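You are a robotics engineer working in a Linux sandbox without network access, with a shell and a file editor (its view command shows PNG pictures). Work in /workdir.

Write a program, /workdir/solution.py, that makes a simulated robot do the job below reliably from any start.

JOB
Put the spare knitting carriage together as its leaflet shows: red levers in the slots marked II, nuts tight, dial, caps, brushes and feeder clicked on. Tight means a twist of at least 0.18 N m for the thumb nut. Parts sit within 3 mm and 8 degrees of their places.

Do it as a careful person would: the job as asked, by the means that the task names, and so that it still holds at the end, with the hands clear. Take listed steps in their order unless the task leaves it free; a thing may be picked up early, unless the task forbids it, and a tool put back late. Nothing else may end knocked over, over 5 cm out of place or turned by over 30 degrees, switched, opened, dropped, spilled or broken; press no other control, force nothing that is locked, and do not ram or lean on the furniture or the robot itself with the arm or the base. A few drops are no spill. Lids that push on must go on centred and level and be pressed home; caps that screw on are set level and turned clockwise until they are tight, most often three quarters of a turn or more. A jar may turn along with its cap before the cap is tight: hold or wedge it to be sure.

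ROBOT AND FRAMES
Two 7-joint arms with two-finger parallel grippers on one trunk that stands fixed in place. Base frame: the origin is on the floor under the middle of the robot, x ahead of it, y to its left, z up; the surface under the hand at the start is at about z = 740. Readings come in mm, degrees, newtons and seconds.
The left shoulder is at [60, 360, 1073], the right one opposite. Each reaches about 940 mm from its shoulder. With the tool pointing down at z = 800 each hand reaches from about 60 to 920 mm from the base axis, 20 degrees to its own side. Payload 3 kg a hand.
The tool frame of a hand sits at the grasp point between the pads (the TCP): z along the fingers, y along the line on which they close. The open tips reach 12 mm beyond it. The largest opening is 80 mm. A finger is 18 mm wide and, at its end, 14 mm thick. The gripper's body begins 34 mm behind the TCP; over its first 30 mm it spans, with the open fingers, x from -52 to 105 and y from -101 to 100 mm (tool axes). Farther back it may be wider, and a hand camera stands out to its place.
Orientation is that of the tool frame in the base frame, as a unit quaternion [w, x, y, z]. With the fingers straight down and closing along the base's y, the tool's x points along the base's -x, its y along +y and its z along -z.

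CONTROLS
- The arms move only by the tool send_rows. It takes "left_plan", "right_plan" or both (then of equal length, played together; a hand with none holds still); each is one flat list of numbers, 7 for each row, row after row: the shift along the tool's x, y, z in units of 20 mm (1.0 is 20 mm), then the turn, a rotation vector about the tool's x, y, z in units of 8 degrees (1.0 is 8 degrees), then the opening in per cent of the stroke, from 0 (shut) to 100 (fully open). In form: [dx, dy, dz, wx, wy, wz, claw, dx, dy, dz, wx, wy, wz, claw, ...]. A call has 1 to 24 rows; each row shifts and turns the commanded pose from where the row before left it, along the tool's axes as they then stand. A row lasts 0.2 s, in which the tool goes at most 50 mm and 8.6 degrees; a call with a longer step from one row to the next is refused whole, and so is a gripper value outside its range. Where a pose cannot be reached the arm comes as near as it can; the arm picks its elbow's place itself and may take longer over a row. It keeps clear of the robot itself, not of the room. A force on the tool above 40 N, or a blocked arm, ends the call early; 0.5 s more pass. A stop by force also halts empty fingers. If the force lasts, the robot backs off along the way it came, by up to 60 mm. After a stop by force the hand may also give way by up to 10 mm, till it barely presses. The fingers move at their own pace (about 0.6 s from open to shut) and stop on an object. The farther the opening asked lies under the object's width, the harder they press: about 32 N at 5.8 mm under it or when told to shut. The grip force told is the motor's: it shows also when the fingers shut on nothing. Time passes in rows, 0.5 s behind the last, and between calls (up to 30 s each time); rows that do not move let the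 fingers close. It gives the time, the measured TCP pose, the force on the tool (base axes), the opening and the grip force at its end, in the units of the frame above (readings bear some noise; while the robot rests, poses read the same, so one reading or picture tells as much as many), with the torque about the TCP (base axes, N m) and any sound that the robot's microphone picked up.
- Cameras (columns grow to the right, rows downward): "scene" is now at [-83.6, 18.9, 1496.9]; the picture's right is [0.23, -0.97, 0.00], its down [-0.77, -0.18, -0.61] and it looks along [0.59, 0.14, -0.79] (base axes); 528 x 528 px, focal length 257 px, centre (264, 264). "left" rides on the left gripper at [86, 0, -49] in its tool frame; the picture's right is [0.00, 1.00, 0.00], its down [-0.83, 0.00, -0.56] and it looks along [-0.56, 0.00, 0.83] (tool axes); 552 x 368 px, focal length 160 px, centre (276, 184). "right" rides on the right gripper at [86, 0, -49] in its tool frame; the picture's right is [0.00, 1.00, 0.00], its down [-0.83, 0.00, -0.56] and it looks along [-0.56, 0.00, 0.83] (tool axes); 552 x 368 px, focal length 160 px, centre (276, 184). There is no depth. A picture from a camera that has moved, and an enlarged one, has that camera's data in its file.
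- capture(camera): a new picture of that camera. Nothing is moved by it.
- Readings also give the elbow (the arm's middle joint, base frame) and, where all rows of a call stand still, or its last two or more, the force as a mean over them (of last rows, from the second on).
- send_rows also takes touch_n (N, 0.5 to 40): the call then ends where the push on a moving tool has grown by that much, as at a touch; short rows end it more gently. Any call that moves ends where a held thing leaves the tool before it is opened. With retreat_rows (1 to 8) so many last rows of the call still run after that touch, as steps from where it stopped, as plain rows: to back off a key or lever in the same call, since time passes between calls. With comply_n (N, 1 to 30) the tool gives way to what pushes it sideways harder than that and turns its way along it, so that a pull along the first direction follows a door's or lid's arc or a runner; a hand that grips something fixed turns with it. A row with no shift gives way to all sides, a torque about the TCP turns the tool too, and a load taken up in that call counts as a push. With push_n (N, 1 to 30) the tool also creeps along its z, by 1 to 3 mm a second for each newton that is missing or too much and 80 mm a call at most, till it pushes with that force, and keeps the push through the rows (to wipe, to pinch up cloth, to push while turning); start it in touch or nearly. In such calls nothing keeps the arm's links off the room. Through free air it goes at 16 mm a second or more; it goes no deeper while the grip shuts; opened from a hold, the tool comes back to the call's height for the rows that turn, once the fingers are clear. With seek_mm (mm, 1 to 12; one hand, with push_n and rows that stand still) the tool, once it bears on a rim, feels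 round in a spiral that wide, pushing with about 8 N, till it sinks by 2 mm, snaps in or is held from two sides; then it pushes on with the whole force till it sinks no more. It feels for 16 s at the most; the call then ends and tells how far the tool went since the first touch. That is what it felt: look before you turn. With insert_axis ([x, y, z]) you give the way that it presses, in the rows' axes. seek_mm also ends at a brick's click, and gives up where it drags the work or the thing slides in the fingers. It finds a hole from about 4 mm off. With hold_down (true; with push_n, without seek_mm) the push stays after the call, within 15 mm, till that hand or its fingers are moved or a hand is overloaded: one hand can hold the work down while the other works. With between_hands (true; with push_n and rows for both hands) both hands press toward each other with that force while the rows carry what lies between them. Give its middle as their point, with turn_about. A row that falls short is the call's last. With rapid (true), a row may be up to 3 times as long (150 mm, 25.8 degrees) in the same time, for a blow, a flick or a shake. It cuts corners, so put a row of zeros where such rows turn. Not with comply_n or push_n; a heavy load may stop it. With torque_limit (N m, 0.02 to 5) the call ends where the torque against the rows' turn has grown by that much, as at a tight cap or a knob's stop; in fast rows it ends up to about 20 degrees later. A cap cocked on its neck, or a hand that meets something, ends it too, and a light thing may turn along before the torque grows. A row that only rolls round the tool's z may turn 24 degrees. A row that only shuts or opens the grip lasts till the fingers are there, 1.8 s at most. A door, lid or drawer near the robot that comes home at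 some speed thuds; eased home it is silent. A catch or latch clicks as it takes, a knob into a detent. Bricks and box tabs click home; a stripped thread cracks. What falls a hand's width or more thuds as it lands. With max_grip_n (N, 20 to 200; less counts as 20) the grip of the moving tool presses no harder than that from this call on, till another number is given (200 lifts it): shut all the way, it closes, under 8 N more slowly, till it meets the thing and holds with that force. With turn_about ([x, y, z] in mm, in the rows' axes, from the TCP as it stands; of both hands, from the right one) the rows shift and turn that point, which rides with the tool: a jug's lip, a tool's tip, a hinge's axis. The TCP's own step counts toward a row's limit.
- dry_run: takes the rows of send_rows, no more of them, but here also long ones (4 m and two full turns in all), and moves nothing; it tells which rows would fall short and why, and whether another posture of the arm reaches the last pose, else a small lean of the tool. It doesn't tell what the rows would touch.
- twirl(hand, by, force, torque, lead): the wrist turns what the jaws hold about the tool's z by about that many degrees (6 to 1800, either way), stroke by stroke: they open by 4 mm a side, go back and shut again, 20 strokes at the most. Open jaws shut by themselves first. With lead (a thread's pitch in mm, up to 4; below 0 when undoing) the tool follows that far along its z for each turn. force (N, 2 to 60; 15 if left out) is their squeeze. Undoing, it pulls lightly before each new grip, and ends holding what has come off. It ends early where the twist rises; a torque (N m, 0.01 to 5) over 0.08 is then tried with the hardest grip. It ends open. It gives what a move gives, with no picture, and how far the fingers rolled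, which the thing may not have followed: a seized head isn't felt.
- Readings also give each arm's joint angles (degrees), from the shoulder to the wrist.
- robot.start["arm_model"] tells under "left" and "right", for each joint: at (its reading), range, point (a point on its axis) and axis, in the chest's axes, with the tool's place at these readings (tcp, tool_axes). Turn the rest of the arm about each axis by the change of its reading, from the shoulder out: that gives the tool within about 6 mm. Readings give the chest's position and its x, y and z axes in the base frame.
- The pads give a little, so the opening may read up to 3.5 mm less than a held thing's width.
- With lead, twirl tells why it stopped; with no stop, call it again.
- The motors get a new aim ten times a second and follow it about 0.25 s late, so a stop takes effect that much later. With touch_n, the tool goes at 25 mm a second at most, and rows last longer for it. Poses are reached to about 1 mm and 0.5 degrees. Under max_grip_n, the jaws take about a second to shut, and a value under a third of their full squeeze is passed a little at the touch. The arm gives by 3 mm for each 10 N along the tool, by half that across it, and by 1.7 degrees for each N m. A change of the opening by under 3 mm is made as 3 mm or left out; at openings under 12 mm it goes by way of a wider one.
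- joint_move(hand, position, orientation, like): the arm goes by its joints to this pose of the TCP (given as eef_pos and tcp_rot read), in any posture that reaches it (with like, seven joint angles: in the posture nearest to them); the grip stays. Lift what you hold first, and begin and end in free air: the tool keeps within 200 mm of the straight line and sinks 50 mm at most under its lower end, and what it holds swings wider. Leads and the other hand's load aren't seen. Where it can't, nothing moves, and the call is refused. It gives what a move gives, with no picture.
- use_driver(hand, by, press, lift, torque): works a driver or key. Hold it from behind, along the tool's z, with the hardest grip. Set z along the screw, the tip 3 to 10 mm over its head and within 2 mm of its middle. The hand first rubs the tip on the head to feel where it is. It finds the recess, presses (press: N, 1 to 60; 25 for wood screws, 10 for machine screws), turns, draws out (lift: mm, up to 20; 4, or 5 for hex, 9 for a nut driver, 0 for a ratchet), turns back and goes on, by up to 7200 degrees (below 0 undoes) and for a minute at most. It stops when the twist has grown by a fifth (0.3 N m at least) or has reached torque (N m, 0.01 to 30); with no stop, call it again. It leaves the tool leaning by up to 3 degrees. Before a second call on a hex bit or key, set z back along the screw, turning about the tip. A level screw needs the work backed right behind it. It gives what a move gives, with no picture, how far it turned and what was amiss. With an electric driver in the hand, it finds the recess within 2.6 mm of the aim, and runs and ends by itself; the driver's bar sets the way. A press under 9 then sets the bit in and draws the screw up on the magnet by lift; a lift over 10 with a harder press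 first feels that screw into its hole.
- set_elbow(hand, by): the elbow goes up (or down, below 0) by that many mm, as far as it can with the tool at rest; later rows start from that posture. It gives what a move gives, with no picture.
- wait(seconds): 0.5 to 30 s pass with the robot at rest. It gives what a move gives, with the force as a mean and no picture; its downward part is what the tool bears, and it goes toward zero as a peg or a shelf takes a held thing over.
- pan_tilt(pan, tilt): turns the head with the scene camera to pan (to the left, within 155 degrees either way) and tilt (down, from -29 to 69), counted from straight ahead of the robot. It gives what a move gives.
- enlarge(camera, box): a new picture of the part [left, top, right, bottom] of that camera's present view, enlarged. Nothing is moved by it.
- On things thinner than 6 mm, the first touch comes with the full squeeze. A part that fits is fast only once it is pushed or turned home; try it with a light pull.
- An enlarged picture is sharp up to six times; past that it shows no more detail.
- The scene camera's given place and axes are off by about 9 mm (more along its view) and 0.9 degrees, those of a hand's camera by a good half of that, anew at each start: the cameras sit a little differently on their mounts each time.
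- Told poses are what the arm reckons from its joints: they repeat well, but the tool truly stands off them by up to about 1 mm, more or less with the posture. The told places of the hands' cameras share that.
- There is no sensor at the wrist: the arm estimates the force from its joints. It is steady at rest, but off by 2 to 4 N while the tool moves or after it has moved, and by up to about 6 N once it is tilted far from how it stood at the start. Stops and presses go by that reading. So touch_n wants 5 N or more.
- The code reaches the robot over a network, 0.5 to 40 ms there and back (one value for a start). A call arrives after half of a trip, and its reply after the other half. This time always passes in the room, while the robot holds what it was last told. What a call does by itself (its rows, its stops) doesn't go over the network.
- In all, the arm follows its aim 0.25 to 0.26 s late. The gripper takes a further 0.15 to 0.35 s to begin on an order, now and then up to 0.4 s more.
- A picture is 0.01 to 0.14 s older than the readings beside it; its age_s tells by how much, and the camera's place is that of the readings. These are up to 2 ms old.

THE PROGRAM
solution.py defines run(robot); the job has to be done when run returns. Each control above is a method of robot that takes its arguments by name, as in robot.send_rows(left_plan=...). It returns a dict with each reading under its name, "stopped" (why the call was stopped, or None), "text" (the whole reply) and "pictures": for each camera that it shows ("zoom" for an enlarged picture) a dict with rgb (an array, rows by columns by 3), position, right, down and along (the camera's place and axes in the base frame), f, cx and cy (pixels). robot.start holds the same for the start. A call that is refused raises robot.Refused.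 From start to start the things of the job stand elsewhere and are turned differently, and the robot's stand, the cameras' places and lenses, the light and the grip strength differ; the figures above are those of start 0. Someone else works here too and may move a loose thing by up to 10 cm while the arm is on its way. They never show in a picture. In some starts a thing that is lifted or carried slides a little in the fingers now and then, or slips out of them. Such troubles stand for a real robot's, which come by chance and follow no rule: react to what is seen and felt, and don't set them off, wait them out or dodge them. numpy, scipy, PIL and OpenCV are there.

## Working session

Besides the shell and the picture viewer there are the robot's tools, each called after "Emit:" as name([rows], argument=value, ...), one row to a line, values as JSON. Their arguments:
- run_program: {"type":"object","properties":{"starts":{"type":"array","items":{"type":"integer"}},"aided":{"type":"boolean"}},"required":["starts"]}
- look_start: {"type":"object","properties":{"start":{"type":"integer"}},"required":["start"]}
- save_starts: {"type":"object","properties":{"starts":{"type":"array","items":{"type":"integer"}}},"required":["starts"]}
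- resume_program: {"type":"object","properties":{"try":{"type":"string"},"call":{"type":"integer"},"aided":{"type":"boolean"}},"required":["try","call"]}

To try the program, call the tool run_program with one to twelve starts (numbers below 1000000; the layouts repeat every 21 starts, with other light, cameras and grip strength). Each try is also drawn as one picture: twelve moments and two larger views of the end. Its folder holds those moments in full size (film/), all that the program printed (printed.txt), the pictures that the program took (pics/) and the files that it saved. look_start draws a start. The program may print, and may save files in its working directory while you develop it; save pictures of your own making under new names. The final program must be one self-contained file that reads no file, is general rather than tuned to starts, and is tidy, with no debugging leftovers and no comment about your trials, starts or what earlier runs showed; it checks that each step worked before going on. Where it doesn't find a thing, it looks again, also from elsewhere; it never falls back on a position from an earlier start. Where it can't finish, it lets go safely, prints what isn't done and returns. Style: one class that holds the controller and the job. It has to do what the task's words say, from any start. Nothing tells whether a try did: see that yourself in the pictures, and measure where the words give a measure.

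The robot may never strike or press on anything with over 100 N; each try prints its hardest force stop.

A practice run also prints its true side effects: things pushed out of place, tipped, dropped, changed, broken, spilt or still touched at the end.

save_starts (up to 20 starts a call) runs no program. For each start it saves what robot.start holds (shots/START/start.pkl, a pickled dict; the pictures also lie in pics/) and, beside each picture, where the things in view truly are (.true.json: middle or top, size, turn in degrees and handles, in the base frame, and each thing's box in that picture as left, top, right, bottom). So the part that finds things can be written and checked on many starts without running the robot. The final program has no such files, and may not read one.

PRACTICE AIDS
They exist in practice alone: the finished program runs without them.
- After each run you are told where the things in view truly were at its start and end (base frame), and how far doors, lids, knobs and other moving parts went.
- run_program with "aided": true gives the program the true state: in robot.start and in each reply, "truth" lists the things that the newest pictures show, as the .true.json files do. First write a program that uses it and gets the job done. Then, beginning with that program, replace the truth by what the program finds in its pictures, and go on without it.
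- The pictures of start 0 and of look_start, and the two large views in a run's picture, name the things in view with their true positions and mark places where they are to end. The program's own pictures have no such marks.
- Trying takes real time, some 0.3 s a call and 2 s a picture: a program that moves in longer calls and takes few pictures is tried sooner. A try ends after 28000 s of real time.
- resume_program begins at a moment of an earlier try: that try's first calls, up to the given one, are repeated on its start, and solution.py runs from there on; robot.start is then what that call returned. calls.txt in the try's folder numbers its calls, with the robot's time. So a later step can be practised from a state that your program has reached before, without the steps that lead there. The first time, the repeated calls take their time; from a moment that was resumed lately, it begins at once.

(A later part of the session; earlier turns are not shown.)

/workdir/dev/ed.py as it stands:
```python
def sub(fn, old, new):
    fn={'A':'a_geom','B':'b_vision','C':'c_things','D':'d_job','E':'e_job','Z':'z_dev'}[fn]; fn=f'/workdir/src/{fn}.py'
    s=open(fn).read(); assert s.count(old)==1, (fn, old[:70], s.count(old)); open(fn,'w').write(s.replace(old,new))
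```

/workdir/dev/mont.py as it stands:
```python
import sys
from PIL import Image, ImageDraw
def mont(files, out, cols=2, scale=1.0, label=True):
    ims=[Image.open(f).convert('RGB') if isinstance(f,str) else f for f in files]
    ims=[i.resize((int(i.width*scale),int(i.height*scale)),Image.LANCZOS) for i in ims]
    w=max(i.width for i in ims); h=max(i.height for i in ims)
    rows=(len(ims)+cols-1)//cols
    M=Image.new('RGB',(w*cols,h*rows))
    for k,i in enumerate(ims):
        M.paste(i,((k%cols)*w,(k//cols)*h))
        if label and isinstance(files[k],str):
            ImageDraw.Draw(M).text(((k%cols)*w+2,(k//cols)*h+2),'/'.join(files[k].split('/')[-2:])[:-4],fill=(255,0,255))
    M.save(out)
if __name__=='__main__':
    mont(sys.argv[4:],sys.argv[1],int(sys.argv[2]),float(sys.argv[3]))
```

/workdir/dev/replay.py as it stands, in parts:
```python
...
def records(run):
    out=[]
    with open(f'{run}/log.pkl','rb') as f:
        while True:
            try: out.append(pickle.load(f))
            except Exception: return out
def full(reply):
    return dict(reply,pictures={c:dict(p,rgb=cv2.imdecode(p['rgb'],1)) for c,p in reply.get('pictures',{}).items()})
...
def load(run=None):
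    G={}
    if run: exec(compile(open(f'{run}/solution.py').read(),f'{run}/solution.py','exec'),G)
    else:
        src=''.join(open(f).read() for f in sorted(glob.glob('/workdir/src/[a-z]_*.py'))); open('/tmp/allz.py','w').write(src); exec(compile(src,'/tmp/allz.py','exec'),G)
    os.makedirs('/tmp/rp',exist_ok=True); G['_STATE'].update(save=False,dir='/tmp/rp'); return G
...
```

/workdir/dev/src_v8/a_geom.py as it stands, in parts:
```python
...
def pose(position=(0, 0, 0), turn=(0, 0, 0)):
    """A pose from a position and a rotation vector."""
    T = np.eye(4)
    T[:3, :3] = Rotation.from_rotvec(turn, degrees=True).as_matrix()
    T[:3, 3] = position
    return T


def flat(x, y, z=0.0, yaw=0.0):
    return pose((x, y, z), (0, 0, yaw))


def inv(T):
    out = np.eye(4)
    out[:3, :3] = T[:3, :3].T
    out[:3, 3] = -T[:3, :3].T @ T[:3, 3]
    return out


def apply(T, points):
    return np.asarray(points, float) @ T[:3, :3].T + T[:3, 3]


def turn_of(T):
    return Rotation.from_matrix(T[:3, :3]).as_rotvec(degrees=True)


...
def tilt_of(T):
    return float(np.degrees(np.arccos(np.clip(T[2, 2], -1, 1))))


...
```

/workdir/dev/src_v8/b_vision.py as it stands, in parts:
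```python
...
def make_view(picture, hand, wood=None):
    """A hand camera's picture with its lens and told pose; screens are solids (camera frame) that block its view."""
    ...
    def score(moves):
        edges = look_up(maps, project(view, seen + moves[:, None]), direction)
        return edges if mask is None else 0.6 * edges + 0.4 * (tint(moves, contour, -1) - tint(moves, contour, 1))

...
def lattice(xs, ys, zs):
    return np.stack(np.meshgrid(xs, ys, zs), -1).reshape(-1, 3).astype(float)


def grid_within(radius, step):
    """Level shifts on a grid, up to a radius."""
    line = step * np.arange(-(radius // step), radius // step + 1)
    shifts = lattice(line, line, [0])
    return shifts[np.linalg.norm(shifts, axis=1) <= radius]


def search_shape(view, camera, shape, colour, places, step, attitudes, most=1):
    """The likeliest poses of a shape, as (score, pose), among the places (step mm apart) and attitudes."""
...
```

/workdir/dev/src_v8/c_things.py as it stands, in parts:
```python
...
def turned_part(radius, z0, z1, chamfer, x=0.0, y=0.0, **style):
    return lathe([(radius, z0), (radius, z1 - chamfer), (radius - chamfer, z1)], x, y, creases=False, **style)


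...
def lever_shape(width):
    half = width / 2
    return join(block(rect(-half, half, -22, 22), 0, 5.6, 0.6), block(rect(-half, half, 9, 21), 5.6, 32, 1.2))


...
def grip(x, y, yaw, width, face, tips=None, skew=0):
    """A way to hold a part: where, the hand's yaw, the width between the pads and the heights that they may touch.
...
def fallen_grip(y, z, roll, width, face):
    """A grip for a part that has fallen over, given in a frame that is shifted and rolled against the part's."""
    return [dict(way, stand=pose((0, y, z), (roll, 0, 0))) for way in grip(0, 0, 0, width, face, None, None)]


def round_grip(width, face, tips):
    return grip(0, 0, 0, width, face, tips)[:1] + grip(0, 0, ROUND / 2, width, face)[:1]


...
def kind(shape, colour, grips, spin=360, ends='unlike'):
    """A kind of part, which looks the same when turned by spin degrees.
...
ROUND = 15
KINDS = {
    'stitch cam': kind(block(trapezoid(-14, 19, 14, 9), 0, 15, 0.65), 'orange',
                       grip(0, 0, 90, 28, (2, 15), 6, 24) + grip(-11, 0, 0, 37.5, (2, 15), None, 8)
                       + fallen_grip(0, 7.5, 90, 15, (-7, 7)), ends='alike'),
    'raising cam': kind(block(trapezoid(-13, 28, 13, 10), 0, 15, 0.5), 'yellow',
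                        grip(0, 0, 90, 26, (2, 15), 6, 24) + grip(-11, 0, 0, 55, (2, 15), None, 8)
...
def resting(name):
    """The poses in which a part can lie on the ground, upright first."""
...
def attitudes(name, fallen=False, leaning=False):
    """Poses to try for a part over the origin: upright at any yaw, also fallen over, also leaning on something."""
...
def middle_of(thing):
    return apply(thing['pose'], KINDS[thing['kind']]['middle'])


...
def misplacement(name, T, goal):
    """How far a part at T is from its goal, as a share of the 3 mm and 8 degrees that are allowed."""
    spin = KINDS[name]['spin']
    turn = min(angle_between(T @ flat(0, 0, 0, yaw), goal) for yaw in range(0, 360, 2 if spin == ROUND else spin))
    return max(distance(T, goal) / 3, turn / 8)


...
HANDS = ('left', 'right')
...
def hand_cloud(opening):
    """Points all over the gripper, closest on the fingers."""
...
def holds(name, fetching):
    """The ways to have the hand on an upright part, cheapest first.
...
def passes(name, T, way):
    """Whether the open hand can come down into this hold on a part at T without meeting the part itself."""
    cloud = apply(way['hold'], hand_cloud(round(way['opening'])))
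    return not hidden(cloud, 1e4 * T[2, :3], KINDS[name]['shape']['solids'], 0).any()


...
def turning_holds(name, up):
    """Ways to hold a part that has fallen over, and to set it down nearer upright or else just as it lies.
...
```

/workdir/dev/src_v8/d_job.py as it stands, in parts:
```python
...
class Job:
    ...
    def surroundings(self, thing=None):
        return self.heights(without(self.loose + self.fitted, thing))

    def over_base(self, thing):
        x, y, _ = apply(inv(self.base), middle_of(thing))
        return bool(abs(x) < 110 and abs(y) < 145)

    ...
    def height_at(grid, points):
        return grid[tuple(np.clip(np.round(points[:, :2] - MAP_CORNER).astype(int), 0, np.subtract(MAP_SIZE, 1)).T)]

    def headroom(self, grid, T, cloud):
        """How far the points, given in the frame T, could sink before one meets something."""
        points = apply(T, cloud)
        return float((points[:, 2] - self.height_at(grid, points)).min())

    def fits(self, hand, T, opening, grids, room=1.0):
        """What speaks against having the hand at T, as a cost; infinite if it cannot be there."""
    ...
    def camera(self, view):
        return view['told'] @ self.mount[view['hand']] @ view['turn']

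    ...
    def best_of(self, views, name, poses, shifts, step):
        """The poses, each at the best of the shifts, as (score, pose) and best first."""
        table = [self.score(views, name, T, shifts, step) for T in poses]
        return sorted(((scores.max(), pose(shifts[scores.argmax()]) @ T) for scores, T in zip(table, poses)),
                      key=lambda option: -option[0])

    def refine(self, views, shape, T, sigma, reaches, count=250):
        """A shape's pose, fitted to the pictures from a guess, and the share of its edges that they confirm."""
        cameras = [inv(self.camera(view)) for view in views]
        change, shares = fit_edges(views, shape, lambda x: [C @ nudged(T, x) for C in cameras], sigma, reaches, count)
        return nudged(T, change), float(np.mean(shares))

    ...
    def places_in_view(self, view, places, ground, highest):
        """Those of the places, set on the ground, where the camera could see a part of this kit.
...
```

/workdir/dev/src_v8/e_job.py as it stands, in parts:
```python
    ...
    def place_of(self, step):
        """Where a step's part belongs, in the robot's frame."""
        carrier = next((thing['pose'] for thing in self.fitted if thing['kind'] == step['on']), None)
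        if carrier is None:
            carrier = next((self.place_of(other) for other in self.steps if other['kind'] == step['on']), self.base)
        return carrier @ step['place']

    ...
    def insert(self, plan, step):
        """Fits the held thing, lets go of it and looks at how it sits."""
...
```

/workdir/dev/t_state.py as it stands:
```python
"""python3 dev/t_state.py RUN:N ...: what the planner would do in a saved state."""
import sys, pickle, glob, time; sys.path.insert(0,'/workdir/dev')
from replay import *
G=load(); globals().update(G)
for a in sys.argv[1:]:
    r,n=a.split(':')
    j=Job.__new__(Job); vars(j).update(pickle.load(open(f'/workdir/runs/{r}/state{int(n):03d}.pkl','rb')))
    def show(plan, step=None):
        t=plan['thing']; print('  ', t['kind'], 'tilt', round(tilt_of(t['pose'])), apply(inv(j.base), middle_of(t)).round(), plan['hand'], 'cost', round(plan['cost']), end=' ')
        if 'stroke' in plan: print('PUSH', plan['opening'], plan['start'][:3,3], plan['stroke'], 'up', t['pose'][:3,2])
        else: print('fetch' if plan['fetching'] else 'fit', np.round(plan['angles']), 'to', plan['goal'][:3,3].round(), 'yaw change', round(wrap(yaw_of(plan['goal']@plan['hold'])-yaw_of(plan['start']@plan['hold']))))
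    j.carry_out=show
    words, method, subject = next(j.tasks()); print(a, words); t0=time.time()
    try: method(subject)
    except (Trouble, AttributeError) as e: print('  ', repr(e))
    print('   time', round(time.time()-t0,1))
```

```bash
cd /workdir && cat src/b_vision.py
```

```text
# ---------------------------------------------------------------- pictures

# Brightness and two colour differences, in which shadows change little.
TONE = np.array([[0.333, 0.333, 0.333], [1.2, -1.2, 0.0], [0.6, 0.6, -1.2]], np.float32)
DIRECTIONS = 12
# Colours against the wood's: red over green, green over blue, and a quarter of the brightness (all logarithmic).
COLOURS = [('wood', (-0.02, -0.03, 0.03)), ('wood', (0.04, 0.03, -0.2)), ('pale', (-0.22, -0.28, 0.1)),
           ('pale', (-0.22, -0.28, -0.04)), ('pale or black', (-0.2, -0.28, -0.18)), ('black', (-0.1, -0.18, -0.33)),
           ('red', (0.68, -0.13, -0.15)), ('orange', (0.36, 0.42, -0.08)), ('yellow', (-0.03, 0.68, -0.03)),
           ('teal', (-0.88, -0.39, -0.1)), ('blue', (-0.54, -0.78, -0.08)), ('green', (-0.7, 0.2, -0.12))]
TINTS = np.float32([tint for _, tint in COLOURS])


def make_view(picture, hand, wood=None):
    """A hand camera's picture with its lens and told pose; screens are solids (camera frame) that block its view."""
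    told = pose(picture['position'])
    told[:3, :3] = Rotation.from_matrix(np.column_stack([picture[k] for k in ('right', 'down', 'along')])).as_matrix()
    return dict(rgb=cv2.GaussianBlur(np.asarray(picture['rgb'], np.float32), (0, 0), 0.8), f=picture['f'],
                centre=np.array([picture['cx'], picture['cy']], float), told=told, turn=np.eye(4), hand=hand,
                wood=wood, screens=[])


def project(view, points):
    """Pixels of points that are given in the camera's frame."""
    return points[..., :2] / np.maximum(points[..., 2:], 1.0) * view['f'] + view['centre']


def pixels_at(image, uv):
    uv = (uv - 0.5).astype(np.float32)
    return cv2.remap(image, uv[..., 0], uv[..., 1], cv2.INTER_LINEAR, borderMode=cv2.BORDER_REPLICATE)


def in_picture(view, uv, border=3):
    height, width = view['rgb'].shape[:2]
    return (uv > border).all(-1) & (uv < [width - border, height - border]).all(-1)


def edge_samples(view, shape, T, count):
    """About count points on the edges that a shape at T (camera frame) shows, with their image normals."""
    eye = inv(T)[:3, 3]
    edges, fraction, contour = visible_edges(shape, eye, count)
    along = shape['b'][edges] - shape['a'][edges]
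    points = shape['a'][edges] + fraction[:, None] * along
    seen = apply(T, points)
    uv = project(view, seen)
    tangent = unit(project(view, apply(T, points + 0.05 * unit(along))) - uv)
    normal = np.stack([tangent[:, 1], -tangent[:, 0]], 1)
    outward = project(view, apply(T, points + 0.05 * (shape['n1'][edges] + shape['n2'][edges]))) - uv
    normal *= np.where((outward * normal).sum(1) < 0, -1, 1)[:, None]
    samples = dict(points=points, uv=uv, normal=normal, contour=contour, polarity=shape['polarity'][edges] * contour,
                   shown=(seen[:, 2] > 15) & in_picture(view, uv), scale=view['f'] / np.maximum(seen[:, 2], 15))
    free = ~hidden(seen, np.zeros(3), view['screens'], 0.6)
    return {key: value[free] for key, value in samples.items()}


def match_edges(view, shape, T, reach, count):
    """The shape's edge points, each with the picture's edge that lies within reach (mm) along its normal."""
    samples = edge_samples(view, shape, T, count)
    match = {key: value[samples['shown']] for key, value in samples.items()}
    if len(match['uv']) == 0:
        return dict(match, found=match['uv'], strength=match['scale'])
    uv, normal = match['uv'], match['normal']
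    reach = max(2.0, reach * np.median(match['scale']))
    step = 0.5 if reach <= 6 else 1.0
    offsets = step * np.arange(-np.ceil(reach / step) - 2, np.ceil(reach / step) + 3)
    line = uv[:, None] + offsets[None, :, None] * normal[:, None]
    tangent = np.stack([-normal[:, 1], normal[:, 0]], 1)[:, None]
    profile = sum(pixels_at(view['rgb'], line + k * tangent) for k in (-2, -1, 0, 1, 2)) / 5
    profile = (profile / (profile.mean(1, keepdims=True) + 40)) @ TONE.T
    slope = (profile[:, 2:] - profile[:, :-2]) / (2 * step)
    strength = np.linalg.norm(slope, axis=2)
    strength[match['polarity'][:, None] * slope[..., 0] < 0] = 0
    middle, offsets = strength[:, 1:-1], offsets[2:-2]
    peak = (middle >= strength[:, :-2]) & (middle > strength[:, 2:])
    k = (peak * np.sqrt(middle) * np.exp(-0.75 * (offsets / reach) ** 2)).argmax(1)
    rows = np.arange(len(uv))
    before, best, after = strength[rows, k], strength[rows, k + 1], strength[rows, k + 2]
    shift = np.clip(0.5 * (before - after) / np.minimum(before - 2 * best + after, -1e-9), -1, 1)
    return dict(match, found=uv + (offsets[k] + step * shift)[:, None] * normal, strength=best * peak[rows, k])


def fit_edges(views, shape, poses_of, sigma, reaches, count=250, first=None):
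    """Moves a shape's edges onto those of the pictures.

    poses_of(x) gives the shape's pose in each camera's frame, and x is expected within sigma of zero. The first
    edges may be sought from other poses. Returns x and, for each picture, the share of the edge points that it
    confirms.
    """
    sigma = np.append(sigma, 0.08)      # the last unknown is how much all contours seem grown
    x = np.zeros(len(sigma))

    def misses(x):
        return np.concatenate([((m['found'] - project(v, apply(T, m['points']))) * m['normal']).sum(1) / m['scale']
                               - x[-1] * m['contour'] for v, T, m in zip(views, poses_of(x[:-1]), matches)])

    for reach in reaches:
        matches = [match_edges(v, shape, T, reach, count) for v, T in zip(views, first or poses_of(x[:-1]))]
        strength = np.concatenate([m['strength'] for m in matches])
        noise = np.hypot(0.12, 0.4 / np.concatenate([m['scale'] for m in matches]))
        crowd = np.concatenate([np.full(len(m['scale']), max(len(m['scale']), 100)) for m in matches])
        trust = np.clip(strength / 0.04, 0, 1) * (strength > 0.008) * 30 / crowd / noise ** 2
        miss = misses(x)
        slope = np.stack([(miss - misses(x + 0.01 * e)) / 0.01 for e in np.eye(len(x))], 1)
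        step = np.zeros(len(x))
        for widen in (100 if first else 3, 2, 1.5, 1, 1, 1, 1):
            weight = trust / (1 + ((miss - slope @ step) / (widen * np.maximum(noise, reach / 5))) ** 2)
            step = np.linalg.solve(slope.T @ (weight[:, None] * slope) + np.diag(sigma ** -2),
                                   slope.T @ (weight * miss) - x / sigma ** 2)
        x, first = x + step, None
    confirmed = (abs(miss - slope @ step) < 2.2 * noise) & (strength > 0.012)
    ends = np.cumsum([len(m['scale']) for m in matches])[:-1]
    return x[:-1], [part.sum() / max(len(part), 30) for part in np.split(confirmed, ends)]


def edge_maps(view, spread):
    """For each direction, how clearly (0 to 255) the picture has such an edge within spread pixels."""
    key = ('edges', spread)
    if key not in view:
        tone = np.log(view['rgb'] + 40) @ TONE.T
        gx, gy = (cv2.Sobel(tone, cv2.CV_32F, *order, scale=0.125) for order in ((1, 0), (0, 1)))
        straight, oblique = (gx * gx - gy * gy).sum(2), 2 * (gx * gy).sum(2)
        strength = np.clip(np.hypot(straight, oblique) ** 0.5 / 0.03 - 0.25, 0, 1)
        angle = 0.5 * np.arctan2(oblique, straight)
        disc = cv2.getStructuringElement(cv2.MORPH_ELLIPSE, (2 * spread + 1, 2 * spread + 1))
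        maps = (np.uint8(255.5 * strength * np.cos(angle - k * np.pi / DIRECTIONS) ** 20) for k in range(DIRECTIONS))
        view[key] = np.stack([cv2.blur(cv2.dilate(m, disc), (spread + 1 | 1,) * 2) for m in maps])
    return view[key]


def colour_mask(view, colour):
    """Which pixels have this colour (255) and which not (0), judged against the table's wood as that camera sees it."""
    if 'colours' not in view:
        log = np.log(view['rgb'] + 8) - view['wood']
        tint = np.stack([log[..., 0] - log[..., 1], log[..., 1] - log[..., 2], 0.25 * log.mean(2)], -1)
        view['colours'] = np.uint8([np.argmin(((row[:, None] - TINTS) ** 2).sum(2), 1) for row in tint])
    if colour not in view:
        view[colour] = np.uint8([255 * (colour in name) for name, _ in COLOURS])[view['colours']]
    return view[colour]


def wood_of(pictures):
    """The table's colour (logarithmic) in pictures that show mostly table."""
    log = np.log(np.concatenate([np.reshape(p, (-1, 3))[::7] for p in pictures]) + 8.0)
    return np.median(log[(log[:, 0] - log[:, 2] > 0.42) & (log[:, 0] - log[:, 1] < 0.6)], 0).astype(np.float32)


def score_shifts(view, camera, shape, T, shifts, step, mask):
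    """How well the picture shows a shape at T, moved by each of the shifts (step mm apart).

    Edges count, and so does a contour with the mask's colour inside and not outside.
    """
    local = inv(camera) @ T
    samples = edge_samples(view, shape, local, 80)
    scale = view['f'] / np.linalg.norm(local[:3, 3])
    maps = edge_maps(view, int(np.clip(round(0.5 * step * scale - 0.7), 0, 12)))
    normal, contour = samples['normal'], samples['contour']
    direction = np.round(np.arctan2(normal[:, 1], normal[:, 0]) * DIRECTIONS / np.pi).astype(int) % DIRECTIONS
    seen, moves = apply(local, samples['points']), shifts @ camera[:3, :3]
    across = normal * (0.5 * step * scale + 1.5)

    def look_up(image, uv, *layer):
        inside = in_picture(view, uv)
        u, v = np.moveaxis((uv * inside[..., None]).astype(int), -1, 0)
        return np.where(inside, image[(*layer, v, u)], 64).mean(1) / 255

    def tint(moves, chosen, side):
        return look_up(mask, project(view, seen[chosen] + moves[:, None]) + side * across[chosen])

    def score(moves):
        edges = look_up(maps, project(view, seen + moves[:, None]), direction)
        return edges if mask is None else 0.6 * edges + 0.4 * (tint(moves, contour, -1) - tint(moves, contour, 1))

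    contour, scores, likely = np.flatnonzero(contour), np.zeros(len(shifts)), np.arange(len(shifts))
    if len(contour) < 8:
        return scores
    if mask is not None and len(shifts) > 30:
        likely = likely[tint(moves, contour[::max(1, len(contour) // 10)], -1) > 0.26]
    for k in range(0, len(likely), 500):
        scores[likely[k:k + 500]] = score(moves[likely[k:k + 500]])
    return scores


def lattice(xs, ys, zs):
    return np.stack(np.meshgrid(xs, ys, zs), -1).reshape(-1, 3).astype(float)


def grid_within(radius, step):
    """Level shifts on a grid, up to a radius."""
    line = step * np.arange(-(radius // step), radius // step + 1)
    shifts = lattice(line, line, [0])
    return shifts[np.linalg.norm(shifts, axis=1) <= radius]


def search_shape(view, camera, shape, colour, places, step, attitudes, most=1):
    """The likeliest poses of a shape, as (score, pose), among the places (step mm apart) and attitudes."""
    mask = colour_mask(view, colour) if colour else None
    size = np.ptp(shape['a'], axis=0).max()
    seen = apply(inv(camera), places + (0, 0, apply(attitudes[0], shape['a'])[:, 2].mean()))
    uv = project(view, seen)
    keep = in_picture(view, uv) & (seen[:, 2] > 15)
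    if colour and keep.any():
        window = int(size * view['f'] / np.median(seen[keep, 2])) | 1
        keep[keep] = cv2.blur(mask, (window, window))[tuple(uv[keep].astype(int).T[::-1])] > 12
    places = places[keep]
    scores, chosen = np.zeros(len(places)), np.zeros(len(places), int)
    cells = np.floor(places[:, :2] / (0.3 * (camera[2, 3] - places[:, 2:]))) @ (1, 1000)
    for cell in np.unique(cells):
        group = np.flatnonzero(cells == cell)
        middle = places[group].mean(0)
        table = np.array([score_shifts(view, camera, shape, pose(middle) @ attitude, places[group] - middle, step, mask)
                          for attitude in attitudes])
        scores[group], chosen[group] = table.max(0), table.argmax(0)
    best = []
    while len(best) < most and len(scores) and scores.max() > 0.2:
        k = scores.argmax()
        best.append((scores[k], pose(places[k]) @ attitudes[chosen[k]]))
        scores[np.linalg.norm(places - places[k], axis=1) < 0.4 * size] = 0
    return best


def seen_from_above(views, area, height):
    """Pictures taken from one place, joined into that of a camera looking straight down with a pixel to the mm."""
    told = views[0]['told']
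    above = np.array([[0, 1, 0], [1, 0, 0], [0, 0, -1.0]])
    turn = np.eye(4)
    turn[:3, :3] = told[:3, :3].T @ above
    (x0, x1), (y0, y1) = area
    f, centre = told[2, 3] - height, (told[1, 3] - y0, told[0, 3] - x0)
    u, v = np.meshgrid(np.arange(y1 - y0) + 0.5 - centre[0], np.arange(x1 - x0) + 0.5 - centre[1])
    rays = apply(turn, np.stack([u, v, np.full(u.shape, f)], -1))
    rgb = np.zeros(u.shape + (3,), np.float32) + np.exp(views[0]['wood']) - 8
    for view in sorted(views, key=lambda view: view['f']):
        uv = project(view, rays)
        inside = in_picture(view, uv, 1)
        rgb[inside] = pixels_at(view['rgb'], uv)[inside]
    return dict(views[0], rgb=rgb, f=f, centre=np.array(centre), turn=turn, screens=[])
```

```bash
cd /workdir && python3 dev/mont.py /tmp/m.jpg 2 1.3 runs/034_start74/f750.jpg runs/034_start74/f759.jpg runs/034_start74/f770.jpg runs/034_start74/f778.jpg; cat /tmp/wo.py
```

```text
import sys, pickle; sys.path.insert(0,'/workdir/dev')
from replay import *
G=load(); globals().update(G)
def case(run, name, calls, at):
    run='/workdir/runs/'+run; r=records(run)
    st=[f for f in sorted(glob.glob(run+'/state*.pkl'),key=lambda f:int(f.split('state')[-1][:-4])) if int(f.split('state')[-1][:-4])<calls[0]][-1]
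    j=Job.__new__(Job); vars(j).update(pickle.load(open(st,'rb')))
    lead=dict(kind=name,pose=pose(np.array(at)-KINDS[name]['middle']),views=[],ground=j.ground())
    for c in calls:
        h=r[c][1]['camera']; G['_STATE']['n']=c
        lead['views'].append(make_view(full(r[c][2])['pictures']['zoom'],h,j.wood[h]))
        j.work_out(lead,False); print(' ',c,round(lead['score'],2),round(tilt_of(lead['pose'])),middle_of(lead))
    j.work_out(lead,True); print(run,name,'=>',round(lead['score'],2),round(tilt_of(lead['pose'])),middle_of(lead))
case('029_start7','raising cam',[215,221,225],(548,114,764))
case('029_start30','nut',[911,920,926],(653,-90,750))
case('029_start18','nut',[602,606],(588,75,765))
case('029_start23','nut',[1178,1184,1188],(603,123,768))
```

View /tmp/m.jpg

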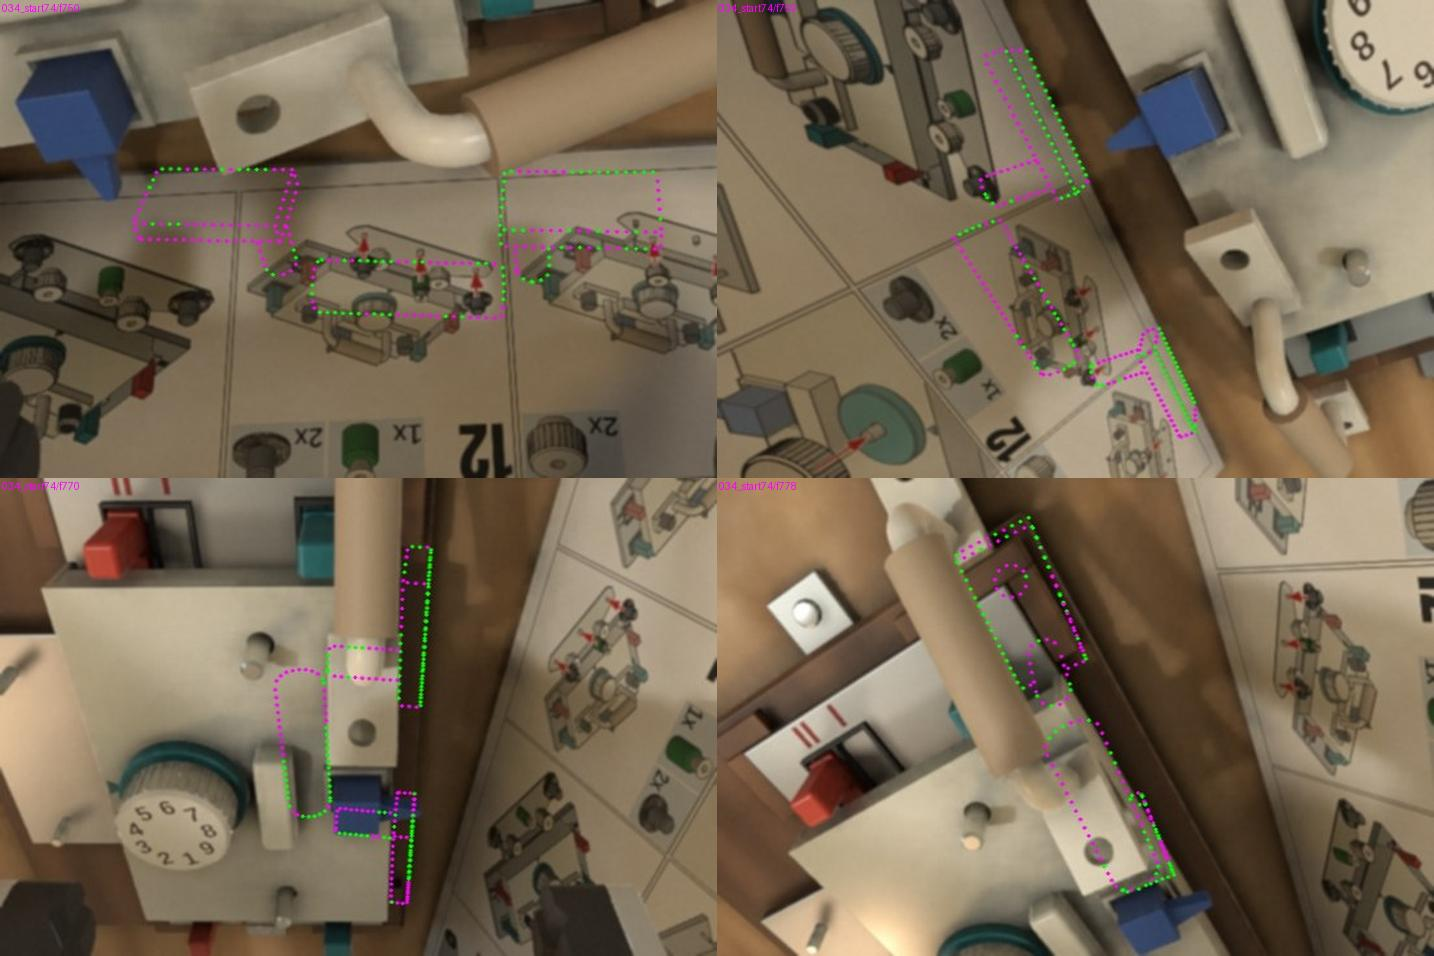

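```bash
cd /workdir && ls runs/034_start74/state7* && cat > /tmp/ld.py <<'EOF'
import sys, pickle, time; sys.path.insert(0,'/workdir/dev')
from replay import *
G=load(); globals().update(G)
run='/workdir/runs/034_start74'; r=records(run)
st=[f for f in sorted(glob.glob(run+'/state*.pkl'),key=lambda f:int(f.split('state')[-1][:-4])) if int(f.split('state')[-1][:-4])<749][-1]
j=Job.__new__(Job); vars(j).update(pickle.load(open(st,'rb')))
thing=[t for t in j.loose if t.get('astray')][0]; name=thing['kind']; part=KINDS[name]; centre=middle_of(thing)
print(name, centre, [round(tilt_of(T)) for T in resting(name)], len(attitudes(name,True)), len(attitudes(name,True,True)))
wide=[c for c in range(745,800) if r[c][0]=='enlarge' and r[c-1][0]!='enlarge']
print(wide)
for c in wide[:4]:
    h=r[c][1]['camera']; view=make_view(full(r[c][2])['pictures']['zoom'],h,j.wood[h])
    ground=j.ground(thing)
    for step,heights,lean in ((4,(0,),False),(6,(0,),True),(6,(-14,0,14),True),(8,(-10,10),True)):
        t0=time.time()
        places=j.places_in_view(view, grid_within(135,step)+centre, ground, 65)
        found=sorted([f for z in heights for f in search_shape(view,j.camera(view),part['shape'],part['colour'],places+(0,0,z),step,attitudes(name,True,lean),3)],key=lambda f:-f[0])
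        print(c,step,heights,lean,round(time.time()-t0,1),[(round(s,2),round(tilt_of(T)),apply(T,part['middle']).round().tolist()) for s,T in found[:4]])
EOF
python3 /tmp/ld.py
```

```text
runs/034_start74/state706.pkl
runs/034_start74/state729.pkl
runs/034_start74/state746.pkl
Still running in the background as job /tmp/bash_jobs.1000/d7761f956d7f (pid 30315).
```

```bash
sleep 5; cat /tmp/bash_jobs.1000/d7761f956d7f/stdout /tmp/bash_jobs.1000/d7761f956d7f/stderr
```

```text
runs/034_start74/state706.pkl
runs/034_start74/state729.pkl
runs/034_start74/state746.pkl
```

```bash
kill -- -$(cat /tmp/bash_jobs.1000/d7761f956d7f/pid); cd /workdir; sed -i 's/for c in wide\[:4\]/for c in wide[:1]/; s/((4,(0,),False),(6,(0,),True),(6,(-14,0,14),True),(8,(-10,10),True))/((4,(0,),False),(8,(0,),True))/' /tmp/ld.py; timeout 200 python3 -u /tmp/ld.py
```

```text
handle [751.89 230.09 873.06] [0, 95] 90 810
[749, 758, 768, 777, 786, 795]
749 4 (0,) False 5.1 [(np.float64(0.42), 95, [844.0, 198.0, 769.0]), (np.float64(0.4), 95, [792.0, 254.0, 750.0]), (np.float64(0.35), 95, [748.0, 210.0, 795.0])]
749 8 (0,) True 21.4 [(np.float64(0.6), 105, [848.0, 198.0, 774.0]), (np.float64(0.57), 105, [800.0, 254.0, 750.0]), (np.float64(0.53), 12, [808.0, 150.0, 766.0])]
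```

```bash
cd /workdir; cat > /tmp/ld2.py <<'EOF'
exec(open('/tmp/ld.py').read().split("for c in wide")[0])
views=[make_view(full(r[c][2])['pictures']['zoom'],r[c][1]['camera'],j.wood[r[c][1]['camera']]) for c in wide[:6]]
ground=j.ground(thing)
poses=[pose((763,266,796))@pose(turn=(a,0,0))@pose(turn=(0,b,0))@flat(0,0,0,y)@pose(-part['middle']) for a in range(-30,31,5) for b in (-10,0,10) for y in (-6,0,6)]
best=j.best_of(views[:3],name,poses,lattice(*[3*np.arange(-2,3)]*3),3)
for s,T in best[:3]: print(round(s,2),turn_of(T).round(),apply(T,part['middle']))
T,share=j.refine(views[:4],part['shape'],best[0][1],(3,3,3,8,8,8),(2.5,1.5,1,0.7)); print(share,turn_of(T),apply(T,part['middle']),T[:3,3], j.height_at(ground,T[None,:3,3]))
for v in views: print([round(j.score([v],name,T,step=s)[0],2) for s in (2,4,6,8)], j.camera(v)[:3,3])
pickle.dump(T,open('/tmp/h74.pkl','wb'))
EOF
timeout 300 python3 -u /tmp/ld2.py; python3 dev/mont.py /tmp/m.jpg 2 1.2 /tmp/rp/f000.jpg
```

```text
handle [751.89 230.09 873.06] [0, 95] 90 810
[749, 758, 768, 777, 786, 795]
0.52 [-25.   0.   0.] [763. 266. 796.]
0.47 [-20.   0.   0.] [763. 263. 796.]
0.44 [-20. -10.   2.] [760. 263. 796.]
0.8428016243139494 [-23.83   0.07  -1.1 ] [762.58 265.69 796.39] [762.44 255.11 772.43] [761.69]
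[np.float64(0.51), np.float64(0.54), np.float64(0.59), np.float64(0.61)] [646.43 258.35 977.87]
[np.float64(0.47), np.float64(0.51), np.float64(0.61), np.float64(0.64)] [710.12 140.03 978.21]
[np.float64(0.55), np.float64(0.66), np.float64(0.71), np.float64(0.74)] [760.29 329.19 977.49]
[np.float64(0.47), np.float64(0.58), np.float64(0.6), np.float64(0.62)] [809.5  311.16 978.18]
[np.float64(0.45), np.float64(0.57), np.float64(0.59), np.float64(0.63)] [689.19 306.23 977.96]
[np.float64(0.48), np.float64(0.59), np.float64(0.66), np.float64(0.68)] [667.05 180.02 978.53]
```

```bash
cd /workdir/dev && python3 - <<'EOF'
from ed import sub
sub('C', '''def fallen_grip(y, z, roll, width, face):
    """A grip for a part that has fallen over, given in a frame that is shifted and rolled against the part's."""
    return [dict(way, stand=pose((0, y, z), (roll, 0, 0))) for way in grip(0, 0, 0, width, face, None, None)]
''', '''def fallen_grip(y, z, roll, width, face, yaw=0):
    """A grip for a part that has fallen over, given in a frame that is shifted and rolled against the part's."""
    return [dict(way, stand=pose((0, y, z), (roll, 0, 0))) for way in grip(0, 0, yaw, width, face, None, None)]


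def lever_grips(width):
    return (grip(0, 15, 0, 12, (12, 31), 17, 40) + grip(0, 15, 90, width, (12, 31), 17, 40)
            + fallen_grip(15, 0, 0, width, (0, 14), 90) + fallen_grip(-10, 2.8, 90, width, (-12, 12), 90)
            + fallen_grip(-15, 2.8, 90, 5.6, (-7, 7)))
''')
sub('C', '''    'hold lever': kind(lever_shape(11), 'red',
                       grip(0, 15, 0, 12, (12, 31), 17, 40) + grip(0, 15, 90, 11, (12, 31), 17, 40)
                       + fallen_grip(-15, 2.8, 90, 5.6, (-7, 7))),
    'slip lever': kind(lever_shape(14), 'teal',
                       grip(0, 15, 0, 12, (12, 31), 17, 40) + grip(0, 15, 90, 14, (12, 31), 17, 40)
                       + fallen_grip(-15, 2.8, 90, 5.6, (-7, 7))),
''', '''    'hold lever': kind(lever_shape(11), 'red', lever_grips(11)),
    'slip lever': kind(lever_shape(14), 'teal', lever_grips(14)),
''')
sub('C', '''grip(0, 0, 0, 18, (2, 18), 6, 32) + grip(8, 0, 90, 34, (3, 13), None, 8)),''',
 '''grip(0, 0, 0, 18, (2, 18), 6, 32) + grip(8, 0, 90, 34, (3, 13), None, 8)
                    + fallen_grip(0, 9, 90, 18, (-8, 8))),''')
sub('C', '''+ grip(0, 42, 0, 10.4, (10, 30), None, None) + grip(0, 57, 0, 46, (0.5, 7), None, None), 180),''',
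 '''+ grip(0, 42, 0, 10.4, (10, 30), None, None) + grip(0, 57, 0, 46, (0.5, 7), None, None)
                   + fallen_grip(0, 43.6, 90, 17.6, (-20, 20)) + fallen_grip(64, 3.65, 90, 7.3, (-10, 10)), 180),''')
sub('C', '''    'dial': kind(turned_part(22, 0, 17, 1.3), 'pale', round_grip(44, (2, 17), 5), ROUND, 'bored'),''',
'''    'dial': kind(turned_part(22, 0, 17, 1.3), 'pale', round_grip(44, (2, 17), 5) + fallen_grip(0, 8.5, 90, 17, (-9, 9)),
                 ROUND, 'bored'),''')
sub('C', '''    'cap': kind(turned_part(9, 0, 16, 1.35, polarity=1), 'black', round_grip(18, (2, 16), 4), ROUND, 'bored'),''',
'''    'cap': kind(turned_part(9, 0, 16, 1.35, polarity=1), 'black',
                round_grip(18, (2, 16), 4) + fallen_grip(0, 8, 90, 16, (-7, 7)), ROUND, 'bored'),''')
sub('C', '''round_grip(26, (4, 20), 11) + fallen_grip(0, 20, 180, 16, (16, 21)), ROUND),''',
'''round_grip(26, (4, 20), 11) + fallen_grip(0, 20, 180, 16, (16, 21))
                + fallen_grip(0, 10, 90, 20, (-7, 7)), ROUND),''')
sub('C', '''                   'green', round_grip(20, (2, 18), 5), ROUND),''',
'''                   'green', round_grip(20, (2, 18), 5) + fallen_grip(0, 13.5, 90, 27, (-7, 7)), ROUND),''')

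sub('E', '''    def pick_ups(self, thing, grids, fetching):
        """Yields the ways to pick a thing up, cheapest first."""
        ways, waiting = holds(thing['kind'], fetching) * (tilt_of(thing['pose']) < 70), []
''', '''    def seated(self, thing):
        """Whether a thing sits in guides of the carriage, in which it can neither slide nor turn."""
        return any(step['kind'] == thing['kind'] and misplacement(step['kind'], thing['pose'], self.place_of(step)) < 1
                   for step in self.steps if self.over_base(thing))

    def pick_ups(self, thing, grids, fetching):
        """Yields the ways to pick a thing up, cheapest first."""
        ways, waiting = holds(thing['kind'], fetching) * (tilt_of(thing['pose']) < 70), []
        if self.seated(thing):
            ways = [way for way in ways if np.allclose(way['drift'], np.eye(4))]
''')
sub('E', '''        """The best way to push a thing with the shut fingers: so that it tips nearer upright, or into the open."""
''', '''        """The best way to push a thing with the shut fingers: so that it tips nearer upright, or into the open."""
        if self.seated(thing):
            return None
''')
EOF
cd /workdir; timeout 550 python3 -u dev/t_state.py 034_start73:381 034_start77:900 034_start77:962; grep -E "MOVE|INJECT|TROUBLE|LOCATED|PUSH|LOST|bad grasp|MAKE ROOM" runs/034_start73/notes.txt | cut -c1-170 | sed -n 20,75p
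```

```text
034_start73:381 clear away the slip lever
   slip lever tilt 135 [ 18. -48.   8.] right cost 200 PUSH 0 [680.01  35.   802.56] [-34.23 -38.14   0.  ] up [-0.32 -0.63 -0.71]
   time 2.6
034_start77:900 clear away the handle
   handle tilt 95 [77. 23. 35.] left cost 72 fetch [-15. -15.  90.  90.  39.  14.] to [649. 479. 751.] yaw change 0
   time 1.7
034_start77:962 clear away the tripper
   handle tilt 95 [77. 23. 34.] left cost 72 fetch [-15. -15.  90.  90.  39.  14.] to [649. 479. 751.] yaw change 0
   time 1.9
323  645s LOCATED hold lever 0.99 tilt 0.25 yaw -111.03 [490.12 -100.58 755.77]
323  645s MOVE 4 hold lever fit left cost 1.59 [0 0 0] from [490.12 -100.58 739.77] to [629.30 -37.10 761.74] tilts 0.00 0.03
343  682s MOVE 5 slip lever fit right cost 17.93 [8 0 0] from [597.48 -356.09 739.77] to [699.84 137.64 761.77] tilts 0.01 0.03
357  710s INJECT slip lever at [43.15 5.31 105.25] pitch 2.01
381  762s LOCATED slip lever 0.88 tilt 135.11 yaw 115.33 [657.11 1.88 769.89]
381  762s PUSH slip lever right located True cost 200.09 [680.01 35.00 802.56] [-34.23 -38.14 0.00] up [-0.32 -0.63 -0.71]
408  856s LOCATED slip lever 0.93 tilt 132.84 yaw 123.38 [655.46 2.22 771.26]
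408  856s PUSH slip lever left located True cost 203.68 [666.64 41.23 803.65] [-22.27 -45.65 0.00] up [-0.14 -0.72 -0.68]
432  943s LOCATED slip lever 0.79 tilt 132.79 yaw 120.85 [655.24 1.79 770.51]
432  943s PUSH slip lever left located True cost 203.37 [670.87 45.59 802.90] [-24.16 -44.66 0.00] up [-0.17 -0.71 -0.68]
432  943s MAKE ROOM for slip lever by stitch cam 0.08 fitted
448 1012s LOCATED slip lever 0.94 tilt 132.18 yaw 119.59 [655.31 1.36 771.44]
448 1012s PUSH slip lever left located True cost 200.04 [682.18 39.32 803.73] [-35.05 -37.67 0.00] up [-0.17 -0.72 -0.67]
469 1075s LOCATED slip lever 0.95 tilt 131.13 yaw 119.28 [660.11 3.58 771.18]
469 1075s PUSH slip lever right located True cost 202.71 [680.24 45.46 802.67] [-29.84 -41.95 0.00] up [-0.07 -0.75 -0.66]
496 1153s LOCATED slip lever 0.94 tilt 127.71 yaw 114.84 [661.35 3.11 771.35]
496 1153s PUSH slip lever right located True cost 169.58 [663.86 49.72 801.80] [-14.16 -46.69 0.00] up [-0.03 -0.79 -0.61]
496 1153s MAKE ROOM for slip lever by hold lever 6.72 fitted
511 1201s LOCATED slip lever 0.89 tilt 127.79 yaw 114.97 [661.67 3.44 770.43]
511 1201s MOVE 3 hold lever fetch left cost 16.19 [0 0 0] from [630.00 -38.06 761.74] to [445.00 45.00 739.77] tilts 0.03 0.00
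526 1246s PUSH slip lever right located True cost 158.84 [663.81 50.03 800.79] [-13.72 -46.84 0.00] up [-0.02 -0.79 -0.61]
552 1310s LOCATED slip lever 0.92 tilt 126.90 yaw 112.69 [660.74 1.72 771.14]
552 1310s PUSH slip lever left located True cost 160.06 [663.89 48.21 801.42] [-14.83 -46.09 0.00] up [-0.04 -0.80 -0.60]
618 1500s LOCATED slip lever 0.87 tilt 126.75 yaw 111.51 [660.74 1.71 771.88]
618 1500s PUSH slip lever left located True cost 167.25 [664.31 48.00 801.93] [-14.05 -43.47 0.00] up [-0.04 -0.80 -0.60]
618 1500s MAKE ROOM for slip lever by stitch cam 15.25 
633 1553s LOCATED slip lever 0.86 tilt 126.71 yaw 111.67 [660.91 1.57 770.80]
633 1553s PUSH slip lever left located True cost 167.25 [664.55 47.85 800.89] [-14.05 -43.46 0.00] up [-0.04 -0.80 -0.60]
656 1623s LOCATED slip lever 0.92 tilt 125.97 yaw 108.47 [661.29 1.24 771.12]
656 1623s PUSH slip lever right located True cost 166.94 [654.21 44.53 801.06] [-3.81 -41.90 0.00] up [-0.07 -0.81 -0.59]
683 1707s LOCATED slip lever 0.94 tilt 126.93 yaw 111.53 [660.73 1.64 771.44]
683 1707s PUSH slip lever left located True cost 169.43 [674.34 40.49 801.62] [-26.28 -39.63 0.00] up [-0.05 -0.80 -0.60]
683 1707s MAKE ROOM for slip lever by raising cam 16.11 fitted
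698 1758s LOCATED slip lever 0.92 tilt 127.04 yaw 111.40 [660.77 1.58 771.01]
698 1758s MOVE 2 raising cam fetch right cost 26.24 [0.00 0.00 0.00 8.00 0.00] from [693.72 49.76 761.74] to [620.00 -205.00 739.77] tilts 0.03 0.00
713 1806s PUSH slip lever left located True cost 167.63 [685.52 34.45 801.19] [-37.14 -32.59 0.00] up [-0.05 -0.80 -0.60]
736 1861s LOCATED slip lever 0.95 tilt 130.83 yaw 116.56 [657.01 1.13 771.31]
736 1861s PUSH slip lever left located True cost 198.62 [644.22 35.07 803.02] [3.72 -38.70 0.00] up [-0.12 -0.75 -0.65]
775 1967s LOCATED slip lever 0.92 tilt 130.97 yaw 109.22 [658.12 0.75 771.22]
775 1967s PUSH slip lever right located True cost 200.79 [684.74 38.89 802.64] [-36.34 -36.46 0.00] up [-0.19 -0.73 -0.66]
801 2045s LOCATED slip lever 0.90 tilt 126.13 yaw 108.60 [660.83 1.07 770.64]
801 2045s PUSH slip lever right located True cost 171.22 [686.35 33.46 800.68] [-38.05 -31.32 0.00] up [-0.08 -0.80 -0.59]
828 2124s LOCATED slip lever 0.95 tilt 127.63 yaw 108.80 [659.93 0.89 771.37]
828 2124s PUSH slip lever left located True cost 171.46 [684.17 29.51 801.21] [-42.44 -32.24 0.00] up [-0.11 -0.78 -0.61]
852 2196s LOCATED slip lever 0.86 tilt 134.45 yaw 116.38 [642.06 -5.97 770.32]
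852 2196s MOVE 2 stitch cam fetch right cost 41.30 [0.00 0.00 24.00 8.00 -5.00] from [633.49 14.24 761.75] to [495.00 20.00 739.77] tilts 0.03 0.00
860 2230s bad grasp None [-0.08 0.03 0.09]
863 2234s TROUBLE clear away the stitch cam - the fingers did not close well on the stitch cam
879 2268s LOCATED stitch cam 0.85 tilt 4.36 yaw 1.18 [632.30 13.66 769.77]
879 2268s MOVE 2 stitch cam fetch right cost 44.81 [0.00 0.00 24.00 8.00 5.00] from [632.87 13.62 762.29] to [495.00 20.00 739.77] tilts 4.36 0.00
888 2308s bad grasp None [0.50 0.24 0.94]
891 2312s TROUBLE clear away the stitch cam - the fingers did not close well on the stitch cam
907 2347s LOCATED stitch cam 0.90 tilt 1.92 yaw 1.00 [632.73 13.81 769.49]
907 2347s MOVE 2 stitch cam fetch left cost 51.24 [0.00 0.00 24.00 8.00 5.00] from [632.93 13.96 761.99] to [495.00 20.00 739.77] tilts 1.92 0.00
914 2365s bad grasp None [-0.45 0.36 -0.23]
917 2369s TROUBLE clear away the stitch cam - the fingers did not close well on the stitch cam
```

```bash
cd /workdir; cat > /tmp/why.py <<'EOF'
import sys, pickle, time; sys.path.insert(0,'/workdir/dev')
from replay import *
G=load(); globals().update(G)
r,n=sys.argv[1].split(':')
j=Job.__new__(Job); vars(j).update(pickle.load(open(f'/workdir/runs/{r}/state{int(n):03d}.pkl','rb')))
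thing=[t for t in j.loose if t.get('in the way') and t['kind']==sys.argv[2]][0]; name=thing['kind']
print((inv(j.base)@thing['pose']).round(2)); grids=j.surroundings(thing)
ways=turning_holds(name, tuple(thing['pose'][2,:3].round(2)))
print(len(ways))
out=[]
for way in ways:
    T=thing['pose']@way['hold']; out.append((j.headroom(grids[0],T,hand_cloud(round(way['opening']))), way))
for room,way in sorted(out,key=lambda o:-o[0])[:12]:
    T=thing['pose']@way['hold']; pts=apply(T,hand_cloud(round(way['opening']))); k=(pts[:,2]-j.height_at(grids[0],pts)).argmin()
    print(round(room,1), way['width'], np.round(way['angles']), round(way['cost']), apply(inv(j.base),T[:3,3]).round(), 'hit at', apply(inv(j.base),pts[k]).round(), passes(name,thing['pose'],way), [j.fits(h,T,way['opening'],grids) for h in HANDS])
EOF
python3 /tmp/why.py 034_start73:381 'slip lever'; python3 dev/mont.py /tmp/m.jpg 2 1.0 runs/034_start73/f37[0-9].jpg runs/034_start73/f38[01].jpg; ls runs/034_start73/f3[78]*
```

```text
[[  0.63  -0.71  -0.32  23.02]
 [ -0.7   -0.34  -0.63 -37.88]
 [  0.34   0.62  -0.71  19.48]
 [  0.     0.     0.     1.  ]]
222
0.2 14 [   0.    0. -139.  140.   18.    8.] 108 [  9. -42.  35.] hit at [  1. -23.  15.] True [inf, inf]
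0.2 14 [  0.   0. 139. 140.  18.   8.] 108 [  9. -42.  35.] hit at [  1. -23.  15.] True [inf, inf]
-0.5 14 [ 48. -28.  63.   1.  12.   8.] 77 [  7. -44.  37.] hit at [ -4. -27.  14.] True [inf, inf]
-0.7 14 [ 44.  44. 139. 140.  13.   8.] 112 [  7. -44.  37.] hit at [ -4. -28.  14.] True [inf, inf]
-0.9 14 [   0.    0. -139.  140.   18.   14.] 105 [  9. -42.  35.] hit at [ -3. -23.  14.] True [inf, inf]
-0.9 14 [  0.   0. 139. 140.  18.  14.] 105 [  9. -42.  35.] hit at [ -3. -23.  14.] True [inf, inf]
-1.6 14 [  15.   15. -139.  140.   19.    8.] 109 [  9. -42.  35.] hit at [  0. -24.  13.] True [inf, inf]
-1.6 14 [-15. -15. 139. 140.  19.   8.] 109 [  9. -42.  35.] hit at [  0. -24.  13.] True [inf, inf]
-1.7 14 [ 44.  44. 139. 140.  13.  14.] 109 [  7. -44.  37.] hit at [ -6. -26.  13.] True [inf, inf]
-1.9 14 [-28.  48. -63.   1.  22.   8.] 74 [  9. -43.  36.] hit at [ -6. -30.  13.] True [inf, inf]
-1.9 14 [-28.  56. -55.   1.  22.   8.] 79 [  9. -43.  36.] hit at [ -6. -30.  13.] True [inf, inf]
-1.9 14 [ -28.  -28. -139.  140.   22.    8.] 109 [  9. -43.  36.] hit at [ -6. -30.  13.] True [inf, inf]
runs/034_start73/f370.jpg
runs/034_start73/f371.jpg
runs/034_start73/f372.jpg
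runs/034_start73/f375.jpg
runs/034_start73/f376.jpg
runs/034_start73/f380.jpg
runs/034_start73/f381.jpg
```

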